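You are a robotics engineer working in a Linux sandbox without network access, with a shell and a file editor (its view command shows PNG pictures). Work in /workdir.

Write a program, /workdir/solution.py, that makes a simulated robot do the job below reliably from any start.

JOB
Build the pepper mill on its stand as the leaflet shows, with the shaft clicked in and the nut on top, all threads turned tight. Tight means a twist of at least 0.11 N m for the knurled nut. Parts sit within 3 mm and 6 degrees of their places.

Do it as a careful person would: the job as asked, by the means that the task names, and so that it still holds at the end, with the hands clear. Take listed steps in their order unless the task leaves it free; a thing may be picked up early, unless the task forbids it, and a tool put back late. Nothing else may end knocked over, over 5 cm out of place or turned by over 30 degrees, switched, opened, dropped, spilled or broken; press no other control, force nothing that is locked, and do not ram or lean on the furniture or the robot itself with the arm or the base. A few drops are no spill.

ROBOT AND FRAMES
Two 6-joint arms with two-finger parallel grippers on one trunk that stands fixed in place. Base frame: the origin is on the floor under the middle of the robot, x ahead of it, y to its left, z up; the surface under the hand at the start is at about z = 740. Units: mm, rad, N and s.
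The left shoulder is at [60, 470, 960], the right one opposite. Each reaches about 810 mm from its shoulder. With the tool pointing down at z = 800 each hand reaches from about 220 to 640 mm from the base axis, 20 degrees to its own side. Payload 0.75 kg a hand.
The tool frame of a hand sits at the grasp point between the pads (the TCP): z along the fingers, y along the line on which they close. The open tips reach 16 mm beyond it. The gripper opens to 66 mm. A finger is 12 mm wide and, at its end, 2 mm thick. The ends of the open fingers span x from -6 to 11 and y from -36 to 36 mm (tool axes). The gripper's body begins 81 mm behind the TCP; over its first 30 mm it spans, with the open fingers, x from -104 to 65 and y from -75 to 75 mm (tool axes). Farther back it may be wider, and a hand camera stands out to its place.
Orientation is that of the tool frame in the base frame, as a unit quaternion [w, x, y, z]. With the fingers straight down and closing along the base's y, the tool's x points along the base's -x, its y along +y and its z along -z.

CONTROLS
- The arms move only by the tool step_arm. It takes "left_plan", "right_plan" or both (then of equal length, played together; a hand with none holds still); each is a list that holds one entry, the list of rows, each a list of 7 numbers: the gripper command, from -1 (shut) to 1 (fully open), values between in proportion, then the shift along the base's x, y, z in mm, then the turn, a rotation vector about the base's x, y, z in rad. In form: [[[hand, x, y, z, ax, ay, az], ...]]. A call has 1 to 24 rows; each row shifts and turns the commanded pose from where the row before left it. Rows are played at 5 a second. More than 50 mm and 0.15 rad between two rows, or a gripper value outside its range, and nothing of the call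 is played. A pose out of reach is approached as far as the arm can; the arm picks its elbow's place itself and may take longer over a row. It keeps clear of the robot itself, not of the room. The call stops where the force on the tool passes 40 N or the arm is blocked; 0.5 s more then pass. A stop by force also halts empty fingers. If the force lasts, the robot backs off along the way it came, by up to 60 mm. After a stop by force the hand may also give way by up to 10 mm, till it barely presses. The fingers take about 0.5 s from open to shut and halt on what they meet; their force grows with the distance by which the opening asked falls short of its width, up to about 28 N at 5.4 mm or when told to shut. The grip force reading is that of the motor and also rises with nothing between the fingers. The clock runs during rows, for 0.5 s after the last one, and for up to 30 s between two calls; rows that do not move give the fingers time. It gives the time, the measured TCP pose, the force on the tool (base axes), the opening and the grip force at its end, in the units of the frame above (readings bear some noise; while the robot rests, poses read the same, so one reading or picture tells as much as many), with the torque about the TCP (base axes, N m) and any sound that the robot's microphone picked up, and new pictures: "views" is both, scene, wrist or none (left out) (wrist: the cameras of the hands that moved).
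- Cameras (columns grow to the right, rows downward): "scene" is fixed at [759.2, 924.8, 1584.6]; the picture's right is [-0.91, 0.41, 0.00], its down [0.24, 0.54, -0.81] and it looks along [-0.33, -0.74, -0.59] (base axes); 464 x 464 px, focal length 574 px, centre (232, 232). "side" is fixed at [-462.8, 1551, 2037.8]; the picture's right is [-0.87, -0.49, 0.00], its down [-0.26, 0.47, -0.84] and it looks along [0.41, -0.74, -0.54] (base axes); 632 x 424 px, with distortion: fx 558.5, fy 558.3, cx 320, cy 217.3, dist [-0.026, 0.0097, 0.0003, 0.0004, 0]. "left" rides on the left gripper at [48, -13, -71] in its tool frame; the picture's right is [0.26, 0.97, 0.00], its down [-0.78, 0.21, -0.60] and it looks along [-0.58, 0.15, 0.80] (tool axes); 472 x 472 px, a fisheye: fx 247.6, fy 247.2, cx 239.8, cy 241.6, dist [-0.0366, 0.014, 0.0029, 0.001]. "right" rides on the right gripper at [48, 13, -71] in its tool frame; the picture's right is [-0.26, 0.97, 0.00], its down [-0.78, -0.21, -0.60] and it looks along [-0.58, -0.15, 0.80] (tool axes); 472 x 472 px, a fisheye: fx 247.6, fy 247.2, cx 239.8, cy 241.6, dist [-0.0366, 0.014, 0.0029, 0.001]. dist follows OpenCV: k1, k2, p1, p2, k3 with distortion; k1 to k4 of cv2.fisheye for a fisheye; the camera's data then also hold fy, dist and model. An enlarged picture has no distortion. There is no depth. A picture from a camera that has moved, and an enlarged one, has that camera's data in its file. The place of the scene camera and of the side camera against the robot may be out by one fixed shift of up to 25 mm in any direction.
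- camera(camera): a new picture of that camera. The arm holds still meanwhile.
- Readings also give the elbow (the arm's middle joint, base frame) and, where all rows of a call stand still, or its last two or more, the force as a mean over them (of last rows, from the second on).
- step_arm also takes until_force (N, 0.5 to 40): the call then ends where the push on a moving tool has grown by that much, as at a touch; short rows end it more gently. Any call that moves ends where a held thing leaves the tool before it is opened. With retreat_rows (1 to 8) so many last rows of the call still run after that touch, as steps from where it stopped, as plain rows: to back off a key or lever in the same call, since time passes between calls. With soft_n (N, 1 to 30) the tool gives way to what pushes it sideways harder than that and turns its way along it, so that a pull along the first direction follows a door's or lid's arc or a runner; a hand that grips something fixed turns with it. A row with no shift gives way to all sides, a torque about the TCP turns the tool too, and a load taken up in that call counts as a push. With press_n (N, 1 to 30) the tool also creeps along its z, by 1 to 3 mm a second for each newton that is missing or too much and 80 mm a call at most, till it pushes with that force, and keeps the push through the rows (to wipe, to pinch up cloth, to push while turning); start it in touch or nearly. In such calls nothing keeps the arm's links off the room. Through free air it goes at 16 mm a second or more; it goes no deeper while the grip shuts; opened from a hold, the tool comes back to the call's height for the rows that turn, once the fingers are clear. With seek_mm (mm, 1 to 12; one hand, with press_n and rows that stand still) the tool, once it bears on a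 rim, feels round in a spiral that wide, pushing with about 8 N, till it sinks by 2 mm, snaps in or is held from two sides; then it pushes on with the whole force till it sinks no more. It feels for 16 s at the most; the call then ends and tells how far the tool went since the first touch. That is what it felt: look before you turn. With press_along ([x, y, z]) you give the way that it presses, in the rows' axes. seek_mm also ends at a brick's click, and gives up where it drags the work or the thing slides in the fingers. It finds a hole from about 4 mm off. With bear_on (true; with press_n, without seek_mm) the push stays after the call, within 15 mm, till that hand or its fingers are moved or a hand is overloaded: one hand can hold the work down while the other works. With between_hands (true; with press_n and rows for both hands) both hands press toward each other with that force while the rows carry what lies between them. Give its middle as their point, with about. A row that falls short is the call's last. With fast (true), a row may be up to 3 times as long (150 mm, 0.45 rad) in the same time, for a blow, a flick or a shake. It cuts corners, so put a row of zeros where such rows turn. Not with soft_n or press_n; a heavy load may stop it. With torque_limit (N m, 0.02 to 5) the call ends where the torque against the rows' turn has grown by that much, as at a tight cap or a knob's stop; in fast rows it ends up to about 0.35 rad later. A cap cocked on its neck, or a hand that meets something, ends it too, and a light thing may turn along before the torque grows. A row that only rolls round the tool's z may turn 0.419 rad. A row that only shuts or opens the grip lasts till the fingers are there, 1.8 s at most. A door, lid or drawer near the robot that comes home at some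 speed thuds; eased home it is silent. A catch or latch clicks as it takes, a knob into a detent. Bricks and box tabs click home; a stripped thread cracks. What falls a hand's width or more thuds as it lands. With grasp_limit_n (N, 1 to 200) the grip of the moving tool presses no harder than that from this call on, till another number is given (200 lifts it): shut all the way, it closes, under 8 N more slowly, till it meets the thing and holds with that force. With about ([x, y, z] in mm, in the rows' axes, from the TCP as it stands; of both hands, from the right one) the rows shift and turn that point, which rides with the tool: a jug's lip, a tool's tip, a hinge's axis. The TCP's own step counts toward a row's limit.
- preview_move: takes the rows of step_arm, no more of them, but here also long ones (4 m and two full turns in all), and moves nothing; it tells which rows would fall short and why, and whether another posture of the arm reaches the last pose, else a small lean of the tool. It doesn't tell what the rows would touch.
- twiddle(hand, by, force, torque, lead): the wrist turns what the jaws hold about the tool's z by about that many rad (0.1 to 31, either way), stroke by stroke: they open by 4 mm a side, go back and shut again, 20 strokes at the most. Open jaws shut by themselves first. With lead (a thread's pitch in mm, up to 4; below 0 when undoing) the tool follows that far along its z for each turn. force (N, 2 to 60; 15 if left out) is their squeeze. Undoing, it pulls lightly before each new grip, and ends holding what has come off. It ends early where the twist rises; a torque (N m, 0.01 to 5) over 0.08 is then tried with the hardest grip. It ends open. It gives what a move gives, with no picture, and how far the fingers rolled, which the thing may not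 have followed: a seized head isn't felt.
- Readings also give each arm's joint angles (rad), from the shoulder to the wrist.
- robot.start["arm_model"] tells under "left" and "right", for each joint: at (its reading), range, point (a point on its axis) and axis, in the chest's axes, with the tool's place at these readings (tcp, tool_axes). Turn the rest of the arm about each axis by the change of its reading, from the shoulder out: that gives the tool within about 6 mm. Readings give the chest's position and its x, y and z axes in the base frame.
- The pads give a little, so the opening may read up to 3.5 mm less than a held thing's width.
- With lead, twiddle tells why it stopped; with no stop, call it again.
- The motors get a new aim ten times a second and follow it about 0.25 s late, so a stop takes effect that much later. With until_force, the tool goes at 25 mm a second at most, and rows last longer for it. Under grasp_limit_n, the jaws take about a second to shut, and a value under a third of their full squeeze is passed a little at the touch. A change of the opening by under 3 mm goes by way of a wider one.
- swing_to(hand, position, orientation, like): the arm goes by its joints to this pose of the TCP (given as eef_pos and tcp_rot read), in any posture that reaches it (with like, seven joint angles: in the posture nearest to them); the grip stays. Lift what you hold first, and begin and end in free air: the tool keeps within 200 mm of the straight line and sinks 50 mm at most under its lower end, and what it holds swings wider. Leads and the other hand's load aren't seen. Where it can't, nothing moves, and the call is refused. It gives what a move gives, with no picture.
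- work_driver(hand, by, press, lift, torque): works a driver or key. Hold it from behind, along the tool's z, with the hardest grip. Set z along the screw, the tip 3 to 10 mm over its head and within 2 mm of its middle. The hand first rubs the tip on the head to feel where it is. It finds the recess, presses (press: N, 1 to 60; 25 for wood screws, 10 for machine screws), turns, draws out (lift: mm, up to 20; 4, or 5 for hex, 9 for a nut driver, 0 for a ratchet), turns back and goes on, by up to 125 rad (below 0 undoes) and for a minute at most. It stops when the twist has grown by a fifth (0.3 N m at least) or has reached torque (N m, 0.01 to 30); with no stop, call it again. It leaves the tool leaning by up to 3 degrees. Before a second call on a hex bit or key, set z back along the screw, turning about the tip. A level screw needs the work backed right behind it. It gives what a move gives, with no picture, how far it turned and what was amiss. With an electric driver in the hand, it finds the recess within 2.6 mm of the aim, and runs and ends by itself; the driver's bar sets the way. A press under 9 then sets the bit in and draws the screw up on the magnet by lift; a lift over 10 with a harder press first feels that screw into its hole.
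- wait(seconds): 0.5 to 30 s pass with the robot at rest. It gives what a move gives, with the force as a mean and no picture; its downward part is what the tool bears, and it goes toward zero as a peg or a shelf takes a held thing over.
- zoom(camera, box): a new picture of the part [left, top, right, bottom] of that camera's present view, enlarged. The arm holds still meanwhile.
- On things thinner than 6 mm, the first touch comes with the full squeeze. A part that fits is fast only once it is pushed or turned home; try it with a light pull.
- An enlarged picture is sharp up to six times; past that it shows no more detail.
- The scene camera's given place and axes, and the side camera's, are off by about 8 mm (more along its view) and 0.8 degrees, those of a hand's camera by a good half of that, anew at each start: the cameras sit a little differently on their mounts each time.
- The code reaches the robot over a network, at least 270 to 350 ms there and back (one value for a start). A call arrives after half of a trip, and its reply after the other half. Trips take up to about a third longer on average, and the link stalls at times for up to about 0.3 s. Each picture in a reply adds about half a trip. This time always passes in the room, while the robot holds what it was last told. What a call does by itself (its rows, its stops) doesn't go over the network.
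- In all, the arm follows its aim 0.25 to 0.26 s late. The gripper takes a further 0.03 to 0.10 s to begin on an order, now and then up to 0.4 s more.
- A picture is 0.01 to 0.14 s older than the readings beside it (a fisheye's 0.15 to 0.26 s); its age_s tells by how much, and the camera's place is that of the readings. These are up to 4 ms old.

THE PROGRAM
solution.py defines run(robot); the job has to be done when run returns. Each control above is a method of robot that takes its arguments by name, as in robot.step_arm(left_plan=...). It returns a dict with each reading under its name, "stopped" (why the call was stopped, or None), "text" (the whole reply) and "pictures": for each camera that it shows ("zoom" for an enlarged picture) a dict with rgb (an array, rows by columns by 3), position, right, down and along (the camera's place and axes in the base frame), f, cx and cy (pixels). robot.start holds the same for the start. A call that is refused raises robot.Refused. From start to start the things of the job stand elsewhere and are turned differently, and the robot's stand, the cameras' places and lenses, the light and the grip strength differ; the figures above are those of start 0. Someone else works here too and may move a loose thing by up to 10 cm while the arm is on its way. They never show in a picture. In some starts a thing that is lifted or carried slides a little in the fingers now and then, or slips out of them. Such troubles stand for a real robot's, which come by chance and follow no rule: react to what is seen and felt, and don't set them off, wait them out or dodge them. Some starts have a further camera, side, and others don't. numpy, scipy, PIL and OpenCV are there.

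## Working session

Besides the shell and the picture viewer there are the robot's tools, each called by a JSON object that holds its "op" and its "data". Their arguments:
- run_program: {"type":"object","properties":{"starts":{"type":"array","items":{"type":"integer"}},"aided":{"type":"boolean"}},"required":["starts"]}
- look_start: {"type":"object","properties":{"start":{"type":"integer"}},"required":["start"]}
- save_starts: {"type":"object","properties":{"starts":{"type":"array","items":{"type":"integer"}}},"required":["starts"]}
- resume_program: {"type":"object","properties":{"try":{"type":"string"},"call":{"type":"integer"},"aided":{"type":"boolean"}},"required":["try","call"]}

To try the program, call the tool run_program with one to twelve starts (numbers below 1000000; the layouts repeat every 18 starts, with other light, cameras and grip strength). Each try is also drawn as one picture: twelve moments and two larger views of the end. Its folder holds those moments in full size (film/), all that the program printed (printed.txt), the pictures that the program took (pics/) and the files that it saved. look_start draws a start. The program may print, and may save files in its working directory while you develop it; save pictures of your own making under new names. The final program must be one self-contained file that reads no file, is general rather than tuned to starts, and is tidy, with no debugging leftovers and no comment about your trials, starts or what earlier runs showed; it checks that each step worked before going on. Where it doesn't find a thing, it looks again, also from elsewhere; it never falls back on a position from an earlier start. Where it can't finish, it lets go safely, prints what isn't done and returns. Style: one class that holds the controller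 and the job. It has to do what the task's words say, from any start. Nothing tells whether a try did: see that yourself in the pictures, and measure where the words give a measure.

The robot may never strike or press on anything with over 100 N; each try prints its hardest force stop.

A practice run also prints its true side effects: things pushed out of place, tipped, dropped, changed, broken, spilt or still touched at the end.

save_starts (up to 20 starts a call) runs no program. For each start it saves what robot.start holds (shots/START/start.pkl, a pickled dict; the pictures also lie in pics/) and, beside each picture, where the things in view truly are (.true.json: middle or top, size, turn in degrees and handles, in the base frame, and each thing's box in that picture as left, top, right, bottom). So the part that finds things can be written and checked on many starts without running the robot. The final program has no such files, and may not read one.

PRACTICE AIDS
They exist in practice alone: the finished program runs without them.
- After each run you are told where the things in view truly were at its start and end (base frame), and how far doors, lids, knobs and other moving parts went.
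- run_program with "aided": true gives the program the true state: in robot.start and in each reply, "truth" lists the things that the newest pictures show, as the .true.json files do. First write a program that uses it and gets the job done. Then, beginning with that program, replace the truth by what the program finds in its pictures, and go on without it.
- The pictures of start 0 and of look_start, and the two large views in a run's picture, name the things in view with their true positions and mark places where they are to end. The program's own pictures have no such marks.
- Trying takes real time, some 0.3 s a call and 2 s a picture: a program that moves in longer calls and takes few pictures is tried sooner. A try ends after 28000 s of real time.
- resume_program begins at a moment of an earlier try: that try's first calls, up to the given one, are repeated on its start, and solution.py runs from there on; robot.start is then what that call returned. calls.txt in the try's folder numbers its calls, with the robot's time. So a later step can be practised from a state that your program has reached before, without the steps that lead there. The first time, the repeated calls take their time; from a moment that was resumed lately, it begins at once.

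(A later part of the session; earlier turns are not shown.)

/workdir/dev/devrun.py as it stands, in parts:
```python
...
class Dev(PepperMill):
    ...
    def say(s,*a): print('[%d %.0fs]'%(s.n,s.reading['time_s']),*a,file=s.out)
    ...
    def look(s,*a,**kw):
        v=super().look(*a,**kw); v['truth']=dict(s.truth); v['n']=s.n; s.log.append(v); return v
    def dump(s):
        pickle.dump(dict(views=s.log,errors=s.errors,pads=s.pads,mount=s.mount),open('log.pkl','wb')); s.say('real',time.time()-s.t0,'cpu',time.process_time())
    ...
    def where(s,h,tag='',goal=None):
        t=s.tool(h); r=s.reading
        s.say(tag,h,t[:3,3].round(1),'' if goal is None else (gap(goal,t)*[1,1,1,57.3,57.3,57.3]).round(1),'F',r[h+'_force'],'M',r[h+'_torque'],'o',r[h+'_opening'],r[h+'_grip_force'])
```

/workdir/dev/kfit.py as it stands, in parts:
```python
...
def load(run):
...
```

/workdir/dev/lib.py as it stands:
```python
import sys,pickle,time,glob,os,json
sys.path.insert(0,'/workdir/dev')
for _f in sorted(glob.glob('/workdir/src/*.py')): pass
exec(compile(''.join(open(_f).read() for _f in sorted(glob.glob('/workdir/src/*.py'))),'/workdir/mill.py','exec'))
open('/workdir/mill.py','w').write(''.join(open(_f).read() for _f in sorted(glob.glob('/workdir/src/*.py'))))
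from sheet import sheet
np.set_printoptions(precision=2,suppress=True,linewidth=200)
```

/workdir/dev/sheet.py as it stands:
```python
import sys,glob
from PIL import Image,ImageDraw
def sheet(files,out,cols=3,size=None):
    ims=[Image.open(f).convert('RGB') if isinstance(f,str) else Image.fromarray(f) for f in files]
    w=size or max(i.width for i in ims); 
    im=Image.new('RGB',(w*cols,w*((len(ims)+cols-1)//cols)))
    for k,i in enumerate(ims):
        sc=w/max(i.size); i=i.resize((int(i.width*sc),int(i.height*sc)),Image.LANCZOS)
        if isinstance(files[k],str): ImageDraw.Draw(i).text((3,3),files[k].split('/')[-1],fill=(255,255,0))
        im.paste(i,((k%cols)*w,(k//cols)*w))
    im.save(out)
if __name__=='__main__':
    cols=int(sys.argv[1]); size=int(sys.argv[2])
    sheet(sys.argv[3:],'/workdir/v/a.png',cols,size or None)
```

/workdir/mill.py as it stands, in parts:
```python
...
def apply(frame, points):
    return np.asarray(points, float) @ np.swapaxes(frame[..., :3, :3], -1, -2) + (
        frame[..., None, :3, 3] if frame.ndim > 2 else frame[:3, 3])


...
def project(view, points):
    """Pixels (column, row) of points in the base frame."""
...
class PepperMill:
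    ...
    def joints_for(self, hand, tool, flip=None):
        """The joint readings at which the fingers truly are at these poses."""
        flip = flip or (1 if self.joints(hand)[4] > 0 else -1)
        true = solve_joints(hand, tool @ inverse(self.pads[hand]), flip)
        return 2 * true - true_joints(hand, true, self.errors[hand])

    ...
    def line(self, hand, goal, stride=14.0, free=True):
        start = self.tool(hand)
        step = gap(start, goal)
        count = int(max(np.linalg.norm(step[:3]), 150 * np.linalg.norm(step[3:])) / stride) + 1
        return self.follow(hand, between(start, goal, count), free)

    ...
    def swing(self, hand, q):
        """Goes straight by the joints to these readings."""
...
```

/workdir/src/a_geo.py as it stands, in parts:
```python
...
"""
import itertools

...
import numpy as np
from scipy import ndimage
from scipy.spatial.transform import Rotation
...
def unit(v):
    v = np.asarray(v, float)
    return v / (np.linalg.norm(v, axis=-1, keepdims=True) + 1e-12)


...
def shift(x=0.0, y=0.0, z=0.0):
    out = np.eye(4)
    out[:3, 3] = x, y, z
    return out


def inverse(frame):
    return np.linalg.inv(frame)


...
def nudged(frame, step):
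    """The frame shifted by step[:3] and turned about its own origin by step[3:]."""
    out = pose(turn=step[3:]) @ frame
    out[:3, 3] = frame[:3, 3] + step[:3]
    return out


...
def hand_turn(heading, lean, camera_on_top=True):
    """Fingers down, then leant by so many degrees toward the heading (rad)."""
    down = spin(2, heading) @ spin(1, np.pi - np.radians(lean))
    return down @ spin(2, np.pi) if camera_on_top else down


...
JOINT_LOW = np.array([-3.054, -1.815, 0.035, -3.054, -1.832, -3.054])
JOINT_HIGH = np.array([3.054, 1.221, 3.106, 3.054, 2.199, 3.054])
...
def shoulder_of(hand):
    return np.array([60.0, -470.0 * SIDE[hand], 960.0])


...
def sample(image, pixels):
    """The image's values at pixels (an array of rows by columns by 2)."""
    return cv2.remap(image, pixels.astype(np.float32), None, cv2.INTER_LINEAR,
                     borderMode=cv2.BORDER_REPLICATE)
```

```bash
cd /workdir; cat $(ls -d runs/* | tail -1)/log.txt | cut -c1-200
```

```text
[76 100s] line right [ 489.7 -109.7  789.2] [-0.3  0.3 -0.8 -0.1  0.   0.1] F [-10.6, -7.9, 2.7] M [-0.12, 0.25, -0.03] o 40.0 0.0
[78 102s] settled right [ 489.7 -110.1  789.9] [-0.3 -0.1 -0.1 -0.1  0.1 -0. ] F [-1.0, -0.7, -6.1] M [0.18, -0.1, -0.02] o 40.0 0.0
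[79 104s] z772 right [ 489.2 -110.7  769.4] [-0.8 -0.7 -2.6 -0.5  0.3  0.1] F [-9.7, -7.0, 2.2] M [0.0, -0.07, 0.0] o 40.0 0.2
[80 105s] z768 right [ 490.1 -109.8  767.2] [ 0.1  0.2 -0.8 -0.2  0.   0.2] F [11.3, 9.8, -4.2] M [-0.16, 0.11, 0.0] o 40.0 0.0
[81 106s] z764 right [ 490.5 -110.8  761.7] [ 0.5 -0.8 -2.3 -0.2  0.2 -0.1] F [-2.5, -0.9, 2.5] M [-0.12, 0.22, 0.05] o 40.0 0.0
[82 107s] z760 right [ 491.4 -109.9  761.6] [ 1.4  0.1  1.6  0.1 -0.   0.1] F [6.0, 5.1, 0.8] M [-0.18, 0.2, -0.02] o 40.0 0.1
[83 108s] z756 right [ 490.6 -110.   756.3] [ 0.6  0.   0.3 -0.1 -0.1  0.2] F [-2.2, -2.1, 8.4] M [-0.02, 0.32, 0.0] o 40.0 0.0
[84 109s] z752 right [ 490.6 -109.9  756.2] [ 0.6  0.1  4.2 -0.1 -0.1  0.2] F [-15.5, -12.7, 11.8] M [0.29, -0.06, 0.1] o 39.8 0.0
[85 110s] z748 right [ 490.6 -109.8  756.2] [ 0.6  0.2  8.2 -0.1 -0.1  0.2] F [-3.7, -4.2, 16.0] M [0.04, 0.51, 0.17] o 39.7 0.0
[91 121s] line right [ 487.6 -110.3  788.7] [-2.4 -0.3 -1.3  0.2  0.4 -0.1] F [-6.9, -4.1, 6.3] M [-0.12, -0.08, -0.23] o 40.0 0.1
[95 126s] settled right [ 489.8 -110.1  790.1] [-0.2 -0.1  0.1 -0.3 -0.  -0. ] F [0.7, -0.9, -5.2] M [0.09, 0.03, 0.22] o 40.0 0.1
[96 127s] z772 right [ 491.3 -111.4  771.3] [ 1.3 -1.4 -0.7 -0.4  0.1 -0.1] F [-5.9, -3.0, 6.8] M [-0.05, -0.07, -0.18] o 40.0 0.0
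[97 128s] z768 right [ 490.  -110.1  766.8] [ 0.  -0.1 -1.2  0.   0.2 -0.2] F [-0.3, -1.6, 3.3] M [0.16, 0.19, 0.05] o 40.0 0.0
[98 129s] z764 right [ 489.8 -109.9  762.4] [-0.2  0.1 -1.6  0.2  0.1 -0.1] F [-1.5, -2.1, 4.9] M [0.1, 0.23, 0.11] o 40.0 0.1
[99 130s] z760 right [ 489.9 -110.2  758.8] [-0.1 -0.2 -1.2 -0.   0.3  0. ] F [-4.8, -4.4, 5.4] M [0.09, 0.17, 0.07] o 40.0 0.1
[100 131s] z756 right [ 490.3 -110.1  756.4] [ 0.3 -0.1  0.4  0.1  0.  -0. ] F [-1.7, -2.5, 5.2] M [0.12, 0.21, 0.1] o 40.0 0.1
[101 132s] z752 right [ 490.8 -109.2  755. ] [ 0.8  0.8  3.   0.1 -0.1 -0. ] F [-8.3, -6.6, 13.1] M [0.17, 0.27, 0.14] o 40.0 0.1
[102 133s] z748 right [ 491.7 -107.8  754.9] [ 1.7  2.2  6.9  0.4 -0.5  0.2] F [-8.9, -6.5, 13.9] M [-0.09, 0.15, -0.05] o 40.1 0.0
[103 134s] z744 right [ 492.7 -106.9  754.7] [ 2.7  3.1 10.7  0.6 -0.9  0.3] F [-12.9, -8.5, 18.2] M [-0.22, 0.09, -0.15] o 40.1 0.6
[108 144s] line right [ 490.2 -111.   789.2] [ 0.2 -1.  -0.8 -0.2  0.4 -0.4] F [-5.8, -4.3, 5.7] M [0.0, 0.22, 0.0] o 40.0 0.1
[110 146s] settled right [ 490.4 -110.1  790.3] [ 0.4 -0.1  0.3 -0.1 -0.3  0.1] F [5.1, 4.9, -2.0] M [-0.01, 0.31, 0.05] o 40.0 0.1
[111 147s] z772 right [ 488.7 -110.1  772.6] [-1.3 -0.1  0.6  0.2  0.2  0.1] F [-5.9, -3.8, 6.9] M [-0.17, 0.53, -0.06] o 40.0 0.0
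[112 148s] z768 right [ 489.8 -109.1  772.5] [-0.2  0.9  4.5  0.4 -0.1  0. ] F [-7.3, -5.1, 11.4] M [-0.73, 1.18, -0.14] o 40.0 0.1
[113 149s] z764 right [ 491.4 -106.3  772.3] [ 1.4  3.7  8.3  0.8 -0.3 -0.1] F [-8.3, -4.0, 14.3] M [-0.89, 1.44, -0.36] o 40.0 0.0
[121 163s] push right [ 356.  -151.   765.2] [ 0.  -3.   0.2 -0.1  0.1 -0.4] F [-7.0, -7.2, 2.5] M [0.16, -0.13, -0.05] o 0.0 21.6
[122 164s] push right [ 355.7 -139.   763.1] [-0.3 -3.  -1.9 -0.2  0.2 -0.4] F [-6.5, -6.4, 2.6] M [0.19, -0.12, 0.0] o 0.0 21.9
[123 165s] push right [ 355.5 -129.2  765. ] [-0.5 -5.2 -0.  -0.4  0.2 -0.4] F [-6.5, -11.0, 5.1] M [0.22, -0.08, -0.01] o 0.0 21.7
[124 166s] push right [ 355.7 -128.5  764.6] [ -0.3 -16.5  -0.4  -2.2   0.8   0.4] F [-16.2, -29.4, 16.8] M [0.35, -0.07, 0.3] o 0.0 22.0
[125 167s] STOPPED step_arm stopped in row 1 (right hand): the force on the tool passed its limit at 40 N (the readings are from after the stop); the commanded pose is now the measured one
[125 167s] step_arm ['stops so far: 1, the hardest at 40 N', 'stopped in row 1 (right hand): the force on the tool passed its limit at 40 N (the readings are from after the stop); the commanded pose i
[125 167s] push right [ 355.4 -127.7  762.1] [ -0.6 -27.7  -2.9  -2.6   1.1   0.6] F [4.7, 6.8, -1.7] M [-0.23, 0.1, 0.06] o 0.0 0.0
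[126 168s] step_arm ['stops so far: 1, the hardest at 40 N']
[126 168s] push right [360.2 -98.  769.4] [  4.2 -10.    4.4  -0.9   0.1  -0.6] F [-9.4, -19.1, 1.0] M [0.0, -0.23, 0.18] o 0.0 0.1
[127 169s] step_arm ['stops so far: 1, the hardest at 40 N']
[127 169s] push right [361.7 -86.6 769.9] [  5.7 -10.6   4.9  -1.    0.1  -0.6] F [-10.5, -22.4, 1.9] M [0.08, -0.08, 0.1] o 0.0 0.1
[128 170s] step_arm ['stops so far: 1, the hardest at 40 N']
[128 170s] push right [362.  -75.4 770.3] [  6.  -11.4   5.3  -1.    0.   -0.7] F [-10.4, -23.6, 3.3] M [0.0, 0.02, 0.1] o 0.0 0.0
[129 174s] step_arm ['stops so far: 1, the hardest at 40 N']
[130 175s] swing_to ['stops so far: 1, the hardest at 40 N']
[131 177s] swing_to ['stops so far: 1, the hardest at 40 N']
[132 177s] real 82.27878212928772 cpu 0.604429289
```

```bash
cd /workdir
ls runs/004_start9/pics/*.png | xargs -n1 basename | tr '\n' ' '; python3 dev/sheet.py 5 330 $(ls runs/004_start9/pics/*zoom*.png | head -30)
```

```text
000_left.png 000_right.png 000_scene.png 000_side.png 005_zoom.png 006_zoom.png 007_zoom.png 010_zoom.png 011_zoom.png 013_zoom.png 016_zoom.png 019_zoom.png 023_zoom.png 024_zoom.png 025_zoom.png 029_zoom.png 030_zoom.png 031_zoom.png 032_zoom.png 037_zoom.png 038_zoom.png 039_zoom.png 042_zoom.png 043_zoom.png 045_zoom.png 048_zoom.png 051_zoom.png 052_zoom.png 054_zoom.png 
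```

View /workdir/v/a.png

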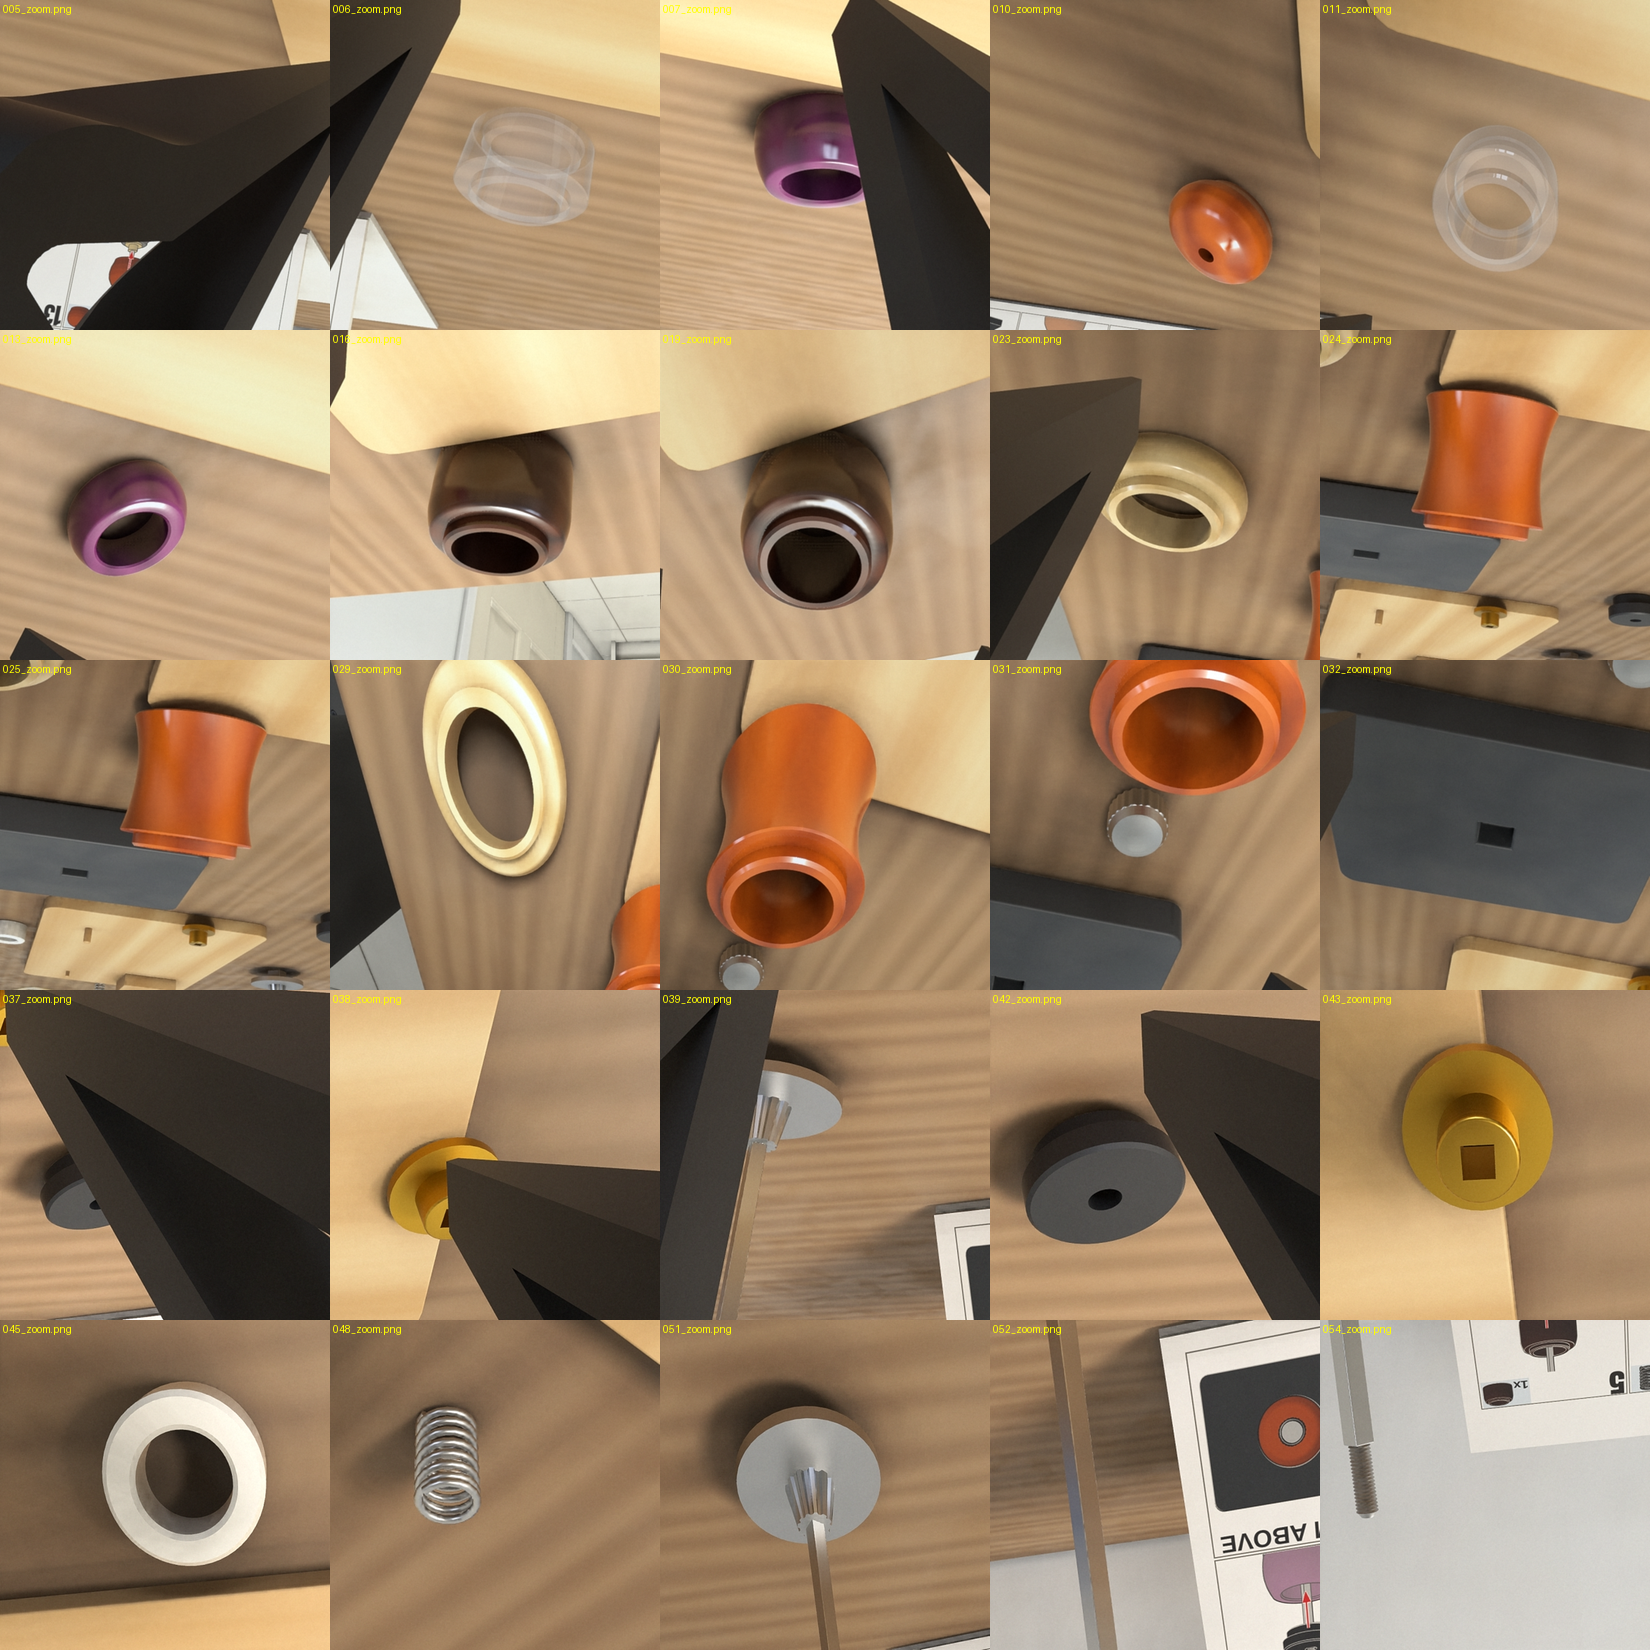

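```bash
cd /workdir; cat > dev/fing.py <<'E'
import sys; sys.path.insert(0,'/workdir/dev')
from lib import *
out=[]
def finger(o,s):
    P=np.array([[-6,0,16],[11,0,16],[11,2.5,16],[-6,2.5,16],[-25,0,-60],[28,0,-60],[28,22,-60],[-25,22,-60]],float)
    P[:,1]=s*(P[:,1]+o/2); return P
E_=[(0,1),(1,2),(2,3),(3,0),(4,5),(5,6),(6,7),(7,4),(0,4),(1,5),(2,6),(3,7)]
for st,i in((9,3),(9,14),(0,3),(5,14)):
    L=pickle.load(open(f'runs/008_start{st}/log.pkl','rb')); v=L['views'][i]; k=2
    im=cv2.resize((255*(v['rgb']/255.)**.5).astype(np.uint8),None,fx=k,fy=k,interpolation=cv2.INTER_CUBIC)
    for s in(-1,1):
        P=apply(v['tool'],finger(v['opening'],s))
        for a,b in E_:
            uv=(project(v,np.linspace(P[a],P[b],20))+.5)*k-.5
            cv2.polylines(im,[np.round(uv*8).astype(np.int32)],False,(0,255,0),1,cv2.LINE_AA,3)
    out.append(im[380:])
im=np.vstack([np.hstack(out[:2]),np.hstack(out[2:])]); cv2.imwrite('v/a.png',im[...,::-1])
E
python3 dev/fing.py
```

```text
(no output)
```

View /workdir/v/a.png

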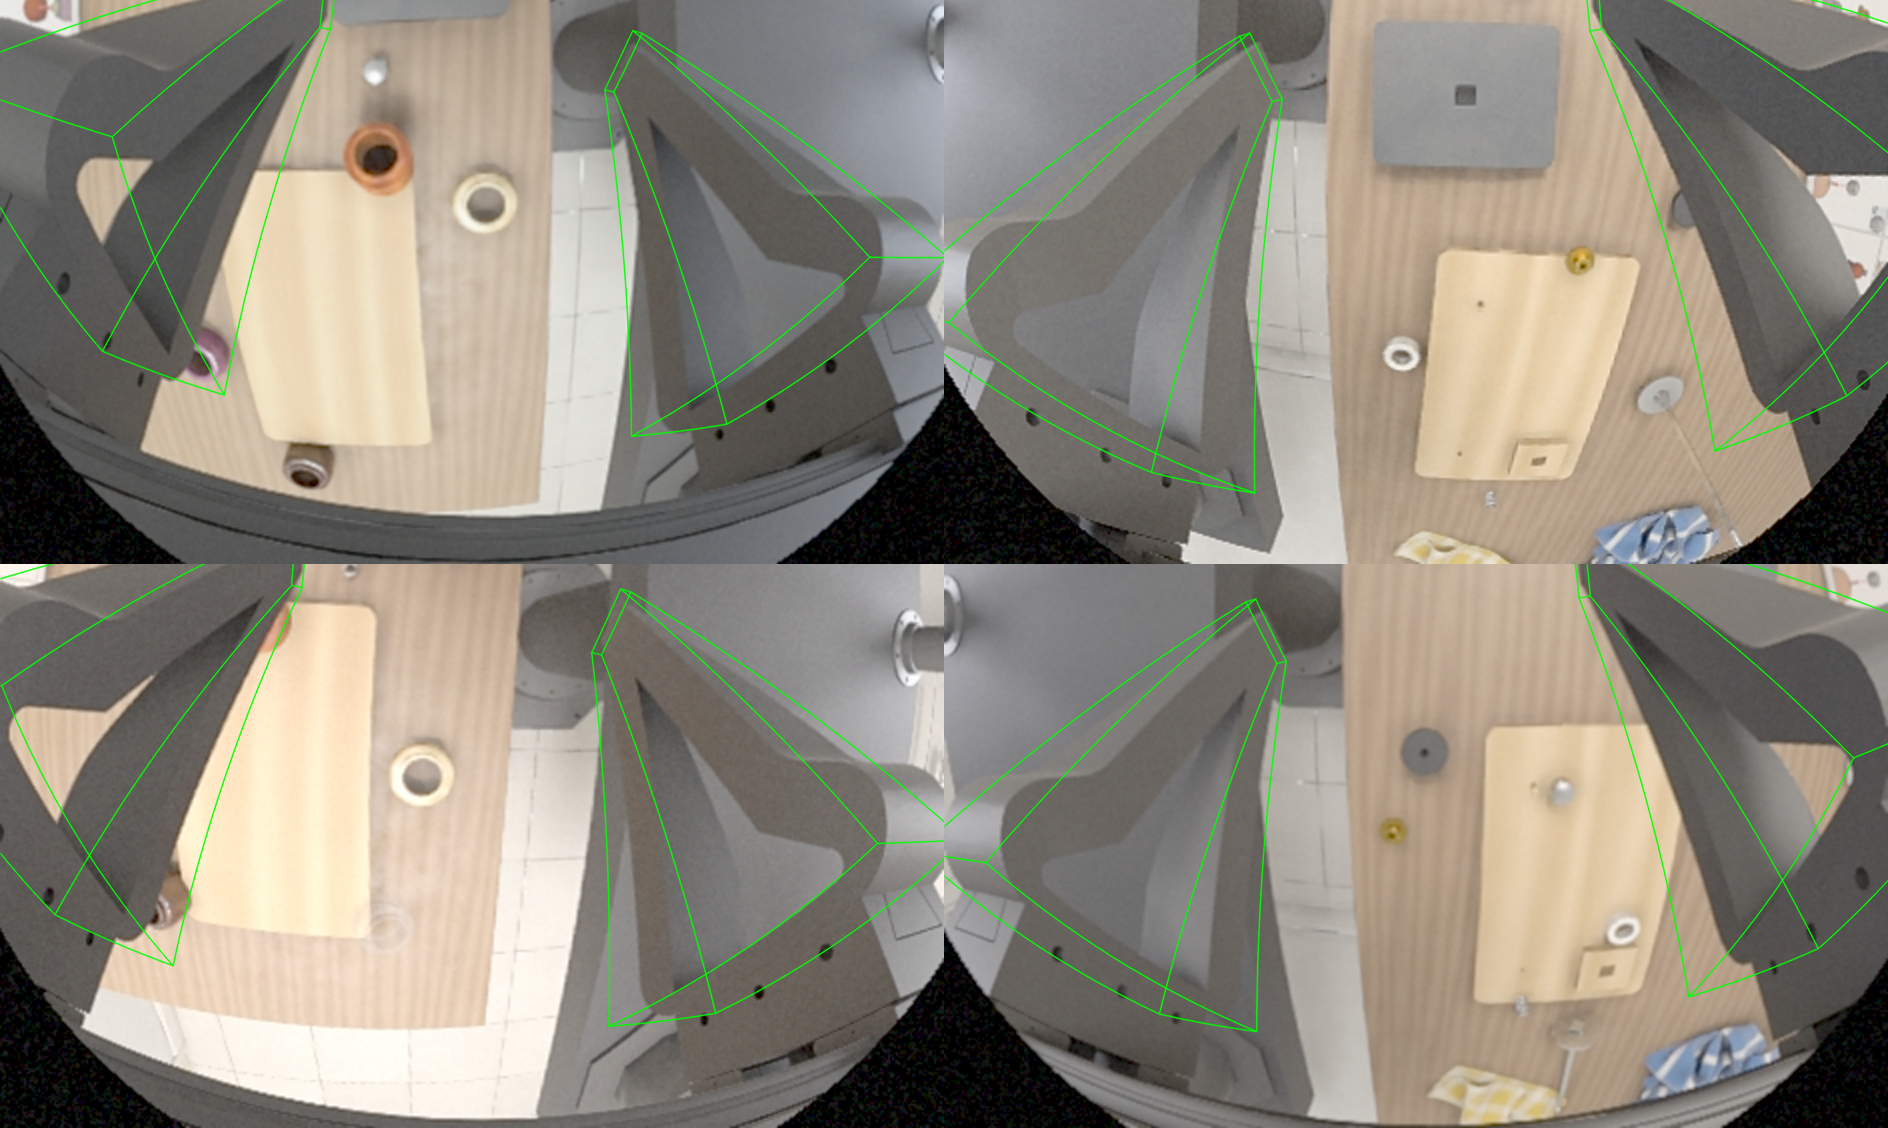

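```bash
cd /workdir; cat > src/c_shape.py <<'E'
# ------------------------------------------------------------------ shapes and their edges

GRAIN = 0.25
RING = np.linspace(0, 2 * np.pi, 64, endpoint=False)
# A finger's corners, from its pad outward, and the planes that bound it.
FINGER = np.array([[x, y, z] for z, xs, ys in ((16.5, (-6.5, 11.5), (0, 3.5)), (-62, (-20, 29), (0, 26)))
                   for x in xs for y in ys])
FINGER_PLANES = np.unique(ConvexHull(FINGER).equations.round(4), axis=0)


def revolved(r, z, angle):
    return np.stack(np.broadcast_arrays(r * np.cos(angle), r * np.sin(angle), z), -1)


def square(width, z, depth=None):
    """The corners of a closed level rectangle round the axis."""
    x, y = width / 2, (depth or width) / 2
    return [(x, y, z), (-x, y, z), (-x, -y, z), (x, -y, z), (x, y, z)]


def solid(outline, wires=(), plain=(), clear=False, **facts):
    """A turned part from its half section (r, z; counter-clockwise), with straight edges (wires) added.

    Sides of the section listed in plain hide what lies behind them but show no edge of their own.
    """
    outline = np.reshape(outline, (-1, 2)).astype(float)
    sides = np.roll(outline, -1, 0) - outline
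    normals = unit(sides[:, ::-1] * [1, -1])
    sharp = (normals * np.roll(normals, 1, 0)).sum(1) < 0.82
    blended = unit(normals + np.roll(normals, 1, 0))
    skin = []
    for k, side in enumerate(sides):
        if k not in plain and max(outline[k, 0], outline[k, 0] + side[0]) > 0:
            ends = [normals[k] if sharp[n] else blended[n] for n in (k, (k + 1) % len(sides))]
            share = np.linspace(0, 1, int(np.linalg.norm(side) / 2) + 2)[:, None]
            skin.append(np.hstack([outline[k] + share * side, unit(ends[0] * (1 - share) + ends[1] * share),
                                   k + 0 * share]))
    edges, tangents = [np.zeros((0, 3))], [np.zeros((0, 3))]
    for k, (r, z) in enumerate(outline):
        if sharp[k] and r > 0 and not {k, (k - 1) % len(sides)} <= set(plain):
            around = RING[::1 if r > 9 else 2]
            edges.append(revolved(r, z, around))
            tangents.append(revolved(1, 0, around + np.pi / 2))
    for wire in wires:
        for a, b in itertools.pairwise(np.array(wire, float)):
            count = int(np.clip(np.linalg.norm(b - a) / 1.2, 2, 40))
            edges.append(a + (b - a) * np.linspace(0.12, 0.88, count)[:, None])
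            tangents.append(np.tile(unit(b - a), (count, 1)))
    radius, height = outline.max(0)
    section = np.zeros((int(height / GRAIN) + 6, int(radius / GRAIN) + 4), np.uint8)
    cv2.fillPoly(section, [np.round((outline / GRAIN + [0, 2]) * 16).astype(np.int32)], 1, shift=4)
    section = cv2.erode(section, np.ones((3, 3))).astype(bool) & (not clear)
    return SimpleNamespace(outline=outline, radius=radius, height=height, section=section, wired=len(wires) > 0,
                           skin=np.vstack(skin + [np.zeros((0, 5))]), edges=np.vstack(edges),
                           tangents=np.vstack(tangents), **facts)


def hidden_by(shape, frame, points, eye):
    """Which points the shape hides from the eye."""
    local, eye = apply(inverse(frame), points), apply(inverse(frame), eye)
    rays = unit(eye - local)
    top = (shape.height * (rays[:, 2] > 0) - local[:, 2]) / (rays[:, 2] + 1e-9)
    flat = (rays[:, :2] ** 2).sum(1) + 1e-9
    nearest = -(local[:, :2] * rays[:, :2]).sum(1) / flat
    chord = np.sqrt(np.maximum(nearest ** 2 - ((local[:, :2] ** 2).sum(1) - shape.radius ** 2) / flat, 0))
    first = np.maximum.reduce([nearest - chord, top - shape.height / (np.abs(rays[:, 2]) + 1e-9), 0 * top + 0.6])
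    last = np.maximum(np.minimum(nearest + chord, top), first)
    steps = first[:, None] + (last - first)[:, None] * np.linspace(0, 1, 28) ** 1.5
    x, y, z = (local[:, k, None] + rays[:, k, None] * steps for k in range(3))
    rows, columns = shape.section.shape
    return shape.section[np.clip(z / GRAIN + 2.5, 0, rows - 1).astype(int),
                         np.minimum(np.sqrt(x * x + y * y) / GRAIN + 0.5, columns - 1).astype(int)].any(1)


def behind_fingers(view, points):
    """Which points the fingers of the hand that took the view hide."""
    back = inverse(view["tool"])
    local, eye = apply(back, points), apply(back, view["frame"][:3, 3])
    hidden = np.zeros(local.shape[:-1], bool)
    for side in (1, -1):
        normals = FINGER_PLANES[:, :3] * [1, side, 1]
        levels = FINGER_PLANES[:, 3] - FINGER_PLANES[:, 1] * (view["opening"] / 2 + 0.3)
        near, far = normals @ eye + levels, local @ normals.T + levels
        cut = near / (near - far + 1e-9)
        hidden |= np.where(far < near, cut, 0).max(-1) < np.where(far >= near, cut, 1).min(-1).clip(max=1)
    return hidden


def in_picture(view, pixels, border=3):
    return ((pixels > border) & (pixels < np.array(view["rgb"].shape[1::-1]) - 1 - border)).all(-1)


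def in_sight(view, points):
    """Which points the view shows, clear of the fingers and of what they hold."""
    flat = np.reshape(points, (-1, 3))
    clear = in_picture(view, project(view, flat)) & ~behind_fingers(view, flat)
    for shape, frame in view.get("blockers", ()):
        clear &= ~hidden_by(shape, frame, flat, view["frame"][:3, 3])
    return clear.reshape(np.shape(points)[:-1])


def contour(shape, eye):
    """Points where the shape's skin turns away from the eye, and their tangents, in its own frame."""
    r, z, out, up, side = shape.skin.T
    distance, bearing = np.hypot(eye[0], eye[1]) + 1e-6, np.arctan2(eye[1], eye[0])
    level = up * (eye[2] - z) - out * r
    cosine = -level / (out * distance + 1e-9)
    rows = np.flatnonzero(np.abs(cosine) < 1)
    facing = level[:, None] + out[:, None] * distance * np.cos(RING)
    k, n = np.nonzero((facing[:-1] * facing[1:] < 0) & (side[:-1] == side[1:])[:, None])
    share = (facing[k, n] / (facing[k, n] - facing[k + 1, n]))[:, None]
    spots = np.vstack([shape.skin[rows], shape.skin[rows], shape.skin[k] * (1 - share) + shape.skin[k + 1] * share])
    angles = bearing + np.r_[np.arccos(cosine[rows]), -np.arccos(cosine[rows]), RING[n]]
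    points = revolved(spots[:, 0], spots[:, 1], angles)
    return points, unit(np.cross(revolved(spots[:, 2], spots[:, 3], angles), eye - points))


def visible_edges(shape, frame, view):
    """The edges that the view should show: points (base frame), their pixels and their normals there."""
    eye = view["frame"][:3, 3]
    points, tangents = contour(shape, apply(inverse(frame), eye))
    points = apply(frame, np.vstack([points, shape.edges]))
    tangents = np.vstack([tangents, shape.tangents]) @ frame[:3, :3].T
    keep = in_sight(view, points)
    keep[keep] = ~hidden_by(shape, frame, points[keep], eye)
    points, pixels = points[keep], project(view, points[keep])
    along = unit(project(view, points + 0.05 * tangents[keep]) - pixels)
    return points, pixels, along[:, ::-1] * [1, -1]


# ------------------------------------------------------------------ fitting shapes to pictures


def slopes_of(view):
    """The colour gradients of a view, in units of what counts as a faint edge."""
    if "slopes" not in view:
        tone = cv2.GaussianBlur(np.log(view["rgb"].astype(np.float32) + 30), (0, 0), 1.0)
        slopes = [cv2.Sobel(tone, -1, n, 1 - n) for n in (1, 0)]
        faint = 2.5 * np.median(np.sqrt(sum((s * s).sum(-1) for s in slopes))) + 0.03
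        view["slopes"] = [s / np.float32(faint) for s in slopes]
    return view["slopes"]


def edge_strength(by_x, by_y, nx, ny):
    """How surely (0 to 1) the gradients belong to an edge with this normal."""
    power = ((by_x * nx + by_y * ny) ** 2).sum(-1) - 2 * ((by_y * nx - by_x * ny) ** 2).sum(-1)
    return np.maximum(power, 0)


def edge_pull(view, pixels, normals, reach):
    """For each edge point, how far along its normal (pixels) the picture's edge lies, and how surely."""
    steps = np.arange(-int(2.5 * reach) - 2, int(2.5 * reach) + 3)
    spots = pixels[:, None] + steps[:, None] * normals[:, None]
    power = edge_strength(*(sample(s, spots) for s in slopes_of(view)), *normals.T[:, :, None, None])
    before, here, after = (np.sqrt(power[:, k:power.shape[1] - 2 + k]) for k in range(3))
    peak = (here > before) & (here >= after)
    offset = steps[1:-1] + peak * (after - before) / (4 * here - 2 * before - 2 * after + 1e-6)
    weight = peak * here ** 2 / (1 + here ** 2) * np.exp(-0.5 * (offset / reach) ** 2)
    sure = weight.max(1)
    weight = weight * np.sqrt(here)
    return (weight * offset).sum(1) / (weight.sum(1) + 1e-9), sure


def pixel_size(view, point):
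    return np.linalg.norm(point - view["frame"][:3, 3], axis=-1) / view["f"]


def fit(shape, frame, views, prior=None, reaches=(1.6, 1.2, 0.9, 0.7, 0.5, 0.4, 0.3, 0.3)):
    """Moves the frame till the shape's edges lie on those of the views.

    The prior gives, for a frame, its misfits in units of their tolerance. The search reaches so many mm,
    round by round. Gives the frame and the share of its edges that the views bear out.
    """
    probes = np.diag([0.05, 0.05, 0.05, 0.002, 0.002, 0.002])
    shares = []
    for reach in reaches:
        normal, pull = np.diag([0.01, 0.01, 0.01, 8, 8, 8]), np.zeros(6)
        moves = np.array([nudged(frame, probe) for probe in probes])
        shares = []
        for view in views:
            points, pixels, normals = visible_edges(shape, frame, view)
            if len(points) < 12:
                continue
            size = pixel_size(view, points.mean(0))
            spread = max(reach / size, 0.9)
            offset, sure = edge_pull(view, pixels, normals, spread)
            slope = ((project(view, apply(moves @ inverse(frame), points)) - pixels) * normals).sum(-1).T
            slope = slope / np.diag(probes)
            weight = sure * min(1, 60 / len(points)) / (0.3 + (0.15 / size) ** 2)
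            normal = normal + slope.T @ (slope * weight[:, None])
            pull += 1.4 * slope.T @ (weight * offset)
            shares.append(sure)
        if prior is not None:
            misfit = np.atleast_1d(prior(frame))
            slope = (np.array([np.atleast_1d(prior(move)) for move in moves]) - misfit).T / np.diag(probes)
            normal, pull = normal + slope.T @ slope, pull - slope.T @ misfit
        frame = nudged(frame, np.linalg.solve(normal, pull))
    return frame, float(np.concatenate(shares).mean()) if shares else 0.0


E
sed -i 's/^import itertools$/import itertools\nfrom types import SimpleNamespace/; s/^from scipy import ndimage$/from scipy import ndimage\nfrom scipy.spatial import ConvexHull/' src/a_geo.py
cat > solution.py <<'E'
import sys; sys.path.insert(0,'/workdir/dev')
from devrun import *
def run(robot):
    d=Dev(robot,'/workdir/runs/008_start9/survey.ck')
    try:
        T=d.truth; shaft=d.T('mill shaft')
        for h,names in (('left',['mill foot','mill shoulder','mill window','mill head','mill waist','knurled nut','mill band']),('right',['mill stand','drive plate','guide bush','mill shaft','tip','mill spring','grinding ring'])):
            for name in names:
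                if name=='tip': c=shaft+[0,0,100]; r=14
                elif name=='mill shaft': c=shaft-[0,0,92]; r=32
                else: c=d.T(name); r=max(T[name]['size'])*.62 if name!='mill stand' else 85
                rad=np.arctan2(*(c-shoulder_of(h))[1::-1])
                got=0
                for az,lean,top,loc in((0,40,1,(12,0,75)),(50,40,1,(50,0,60)),(-50,40,1,(50,0,60)),(0,35,0,(40,0,100)),(45,30,0,(45,0,95)),(-45,30,0,(45,0,95)),(0,35,1,(125,0,85))):
                    R=hand_turn(rad+np.radians(az),lean,bool(top))
                    if not top: loc=(-45,0,105)
                    tool=shift(*(c-R[:3,:3]@np.array(loc)))@R
                    q=d.joints_for(h,tool,1)
                    if not np.isfinite(q).all() or (q<JOINT_LOW+.1).any() or (q>JOINT_HIGH-.1).any(): d.say(name,az,'unreach'); continue
                    P=apply(tool,[[0,0,0],[-104,0,-96],[0,75,-90],[0,-75,-90],[60,0,-80]])
                    if name!='tip' and (np.linalg.norm(P[:,:2]-shaft[:2],axis=1)<70).any(): d.say(name,az,'shaft'); continue
                    if P[:,2].min()<822: tool=shift(0,0,822-P[:,2].min())@tool; q=d.joints_for(h,tool,1)
                    up=tool.copy(); up[2,3]=max(1010 if h=='right' else 900,tool[2,3]); qu=d.joints_for(h,up,1)
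                    if not np.isfinite(qu).all() or not np.isfinite(q).all(): d.say(name,az,'up unreach'); continue
                    d.swing(h,qu); d.line(h,tool,25)
                    v=d.look(h,c,r); v['name']=name
                    d.line(h,up,30)
            d.swing(h,PARK)
    finally: d.dump()
E
```

```text
(no output)
```

{"op": "resume_program", "data": {"try": "008_start9", "call": 72, "aided": true}}

```text
start 9: the program ran to its end; ended at 552 s after 277 calls; force stops 0; side effects: none; picture: runs/012_start9/film.png
truly, at the start (base frame, mm): mill stand middle [356.0, -65.0, 751.0], turned -178.0 degrees; grinding ring middle [317.0, -310.0, 747.0], turned 126.0 degrees; mill spring middle [427.0, -538.0, 751.0], turned 179.0 degrees; mill foot middle [501.0, 439.0, 760.0], turned -165.0 degrees; mill band middle [306.0, 141.0, 749.0], turned 5.0 degrees; mill waist middle [389.0, 98.0, 772.0], turned 144.0 degrees; mill window middle [594.0, 165.0, 754.0], turned 160.0 degrees; mill shoulder middle [589.0, 299.0, 755.0], turned 78.0 degrees; guide bush middle [563.0, -151.0, 748.0], turned -64.0 degrees; drive plate middle [465.0, -201.0, 756.0], turned 174.0 degrees; mill head middle [593.0, 56.0, 763.0], turned -134.0 degrees; mill shaft middle [587.0, -365.0, 850.0], turned -128.0 degrees; knurled nut middle [392.0, 30.0, 749.0], turned -152.0 degrees; mill body board middle [455.0, 260.0, 745.0], turned -90.0 degrees; mill works board middle [430.0, -347.0, 751.0], turned -92.0 degrees
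truly, at the end (base frame, mm): mill stand middle [356.0, -65.0, 751.0], turned -178.0 degrees; grinding ring middle [317.0, -310.0, 747.0], turned 126.0 degrees; mill spring middle [427.0, -538.0, 751.0], turned 179.0 degrees; mill foot middle [501.0, 439.0, 760.0], turned -165.0 degrees; mill band middle [306.0, 141.0, 749.0], turned 5.0 degrees; mill waist middle [389.0, 98.0, 772.0], turned 144.0 degrees; mill window middle [594.0, 165.0, 754.0], turned 160.0 degrees; mill shoulder middle [589.0, 299.0, 755.0], turned 78.0 degrees; guide bush middle [563.0, -151.0, 748.0], turned -64.0 degrees; drive plate middle [465.0, -201.0, 756.0], turned 174.0 degrees; mill head middle [545.0, -11.0, 763.0], turned -134.0 degrees; mill shaft middle [587.0, -365.0, 850.0], turned -128.0 degrees; knurled nut middle [392.0, 30.0, 749.0], turned -152.0 degrees; mill works board middle [430.0, -347.0, 751.0], turned -92.0 degrees; checked napkin middle [411.0, -732.0, 755.0], its own corners [[436.0, -699.0, 741.0], [472.0, -825.0, 741.0], [437.0, -689.0, 749.0], [352.0, -637.0, 741.0]], 31% lying open
```

```bash
cd /workdir; python3 - <<'E'
import sys; sys.path.insert(0,'dev')
from lib import *
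L=pickle.load(open('runs/012_start9/log.pkl','rb')); V=L['views']
print(len(V),[(i,v['name'].split()[-1]) for i,v in enumerate(V)])
sheet([v['rgb'] for v in V],'v/a.png',10,190)
E
```

```text
57 [(0, 'foot'), (1, 'foot'), (2, 'foot'), (3, 'foot'), (4, 'shoulder'), (5, 'shoulder'), (6, 'shoulder'), (7, 'shoulder'), (8, 'shoulder'), (9, 'window'), (10, 'window'), (11, 'window'), (12, 'window'), (13, 'window'), (14, 'head'), (15, 'head'), (16, 'head'), (17, 'head'), (18, 'head'), (19, 'waist'), (20, 'waist'), (21, 'waist'), (22, 'waist'), (23, 'nut'), (24, 'nut'), (25, 'nut'), (26, 'nut'), (27, 'nut'), (28, 'band'), (29, 'band'), (30, 'band'), (31, 'band'), (32, 'stand'), (33, 'stand'), (34, 'stand'), (35, 'stand'), (36, 'plate'), (37, 'plate'), (38, 'plate'), (39, 'bush'), (40, 'bush'), (41, 'bush'), (42, 'shaft'), (43, 'shaft'), (44, 'tip'), (45, 'tip'), (46, 'tip'), (47, 'tip'), (48, 'tip'), (49, 'spring'), (50, 'spring'), (51, 'spring'), (52, 'spring'), (53, 'ring'), (54, 'ring'), (55, 'ring'), (56, 'ring')]
```

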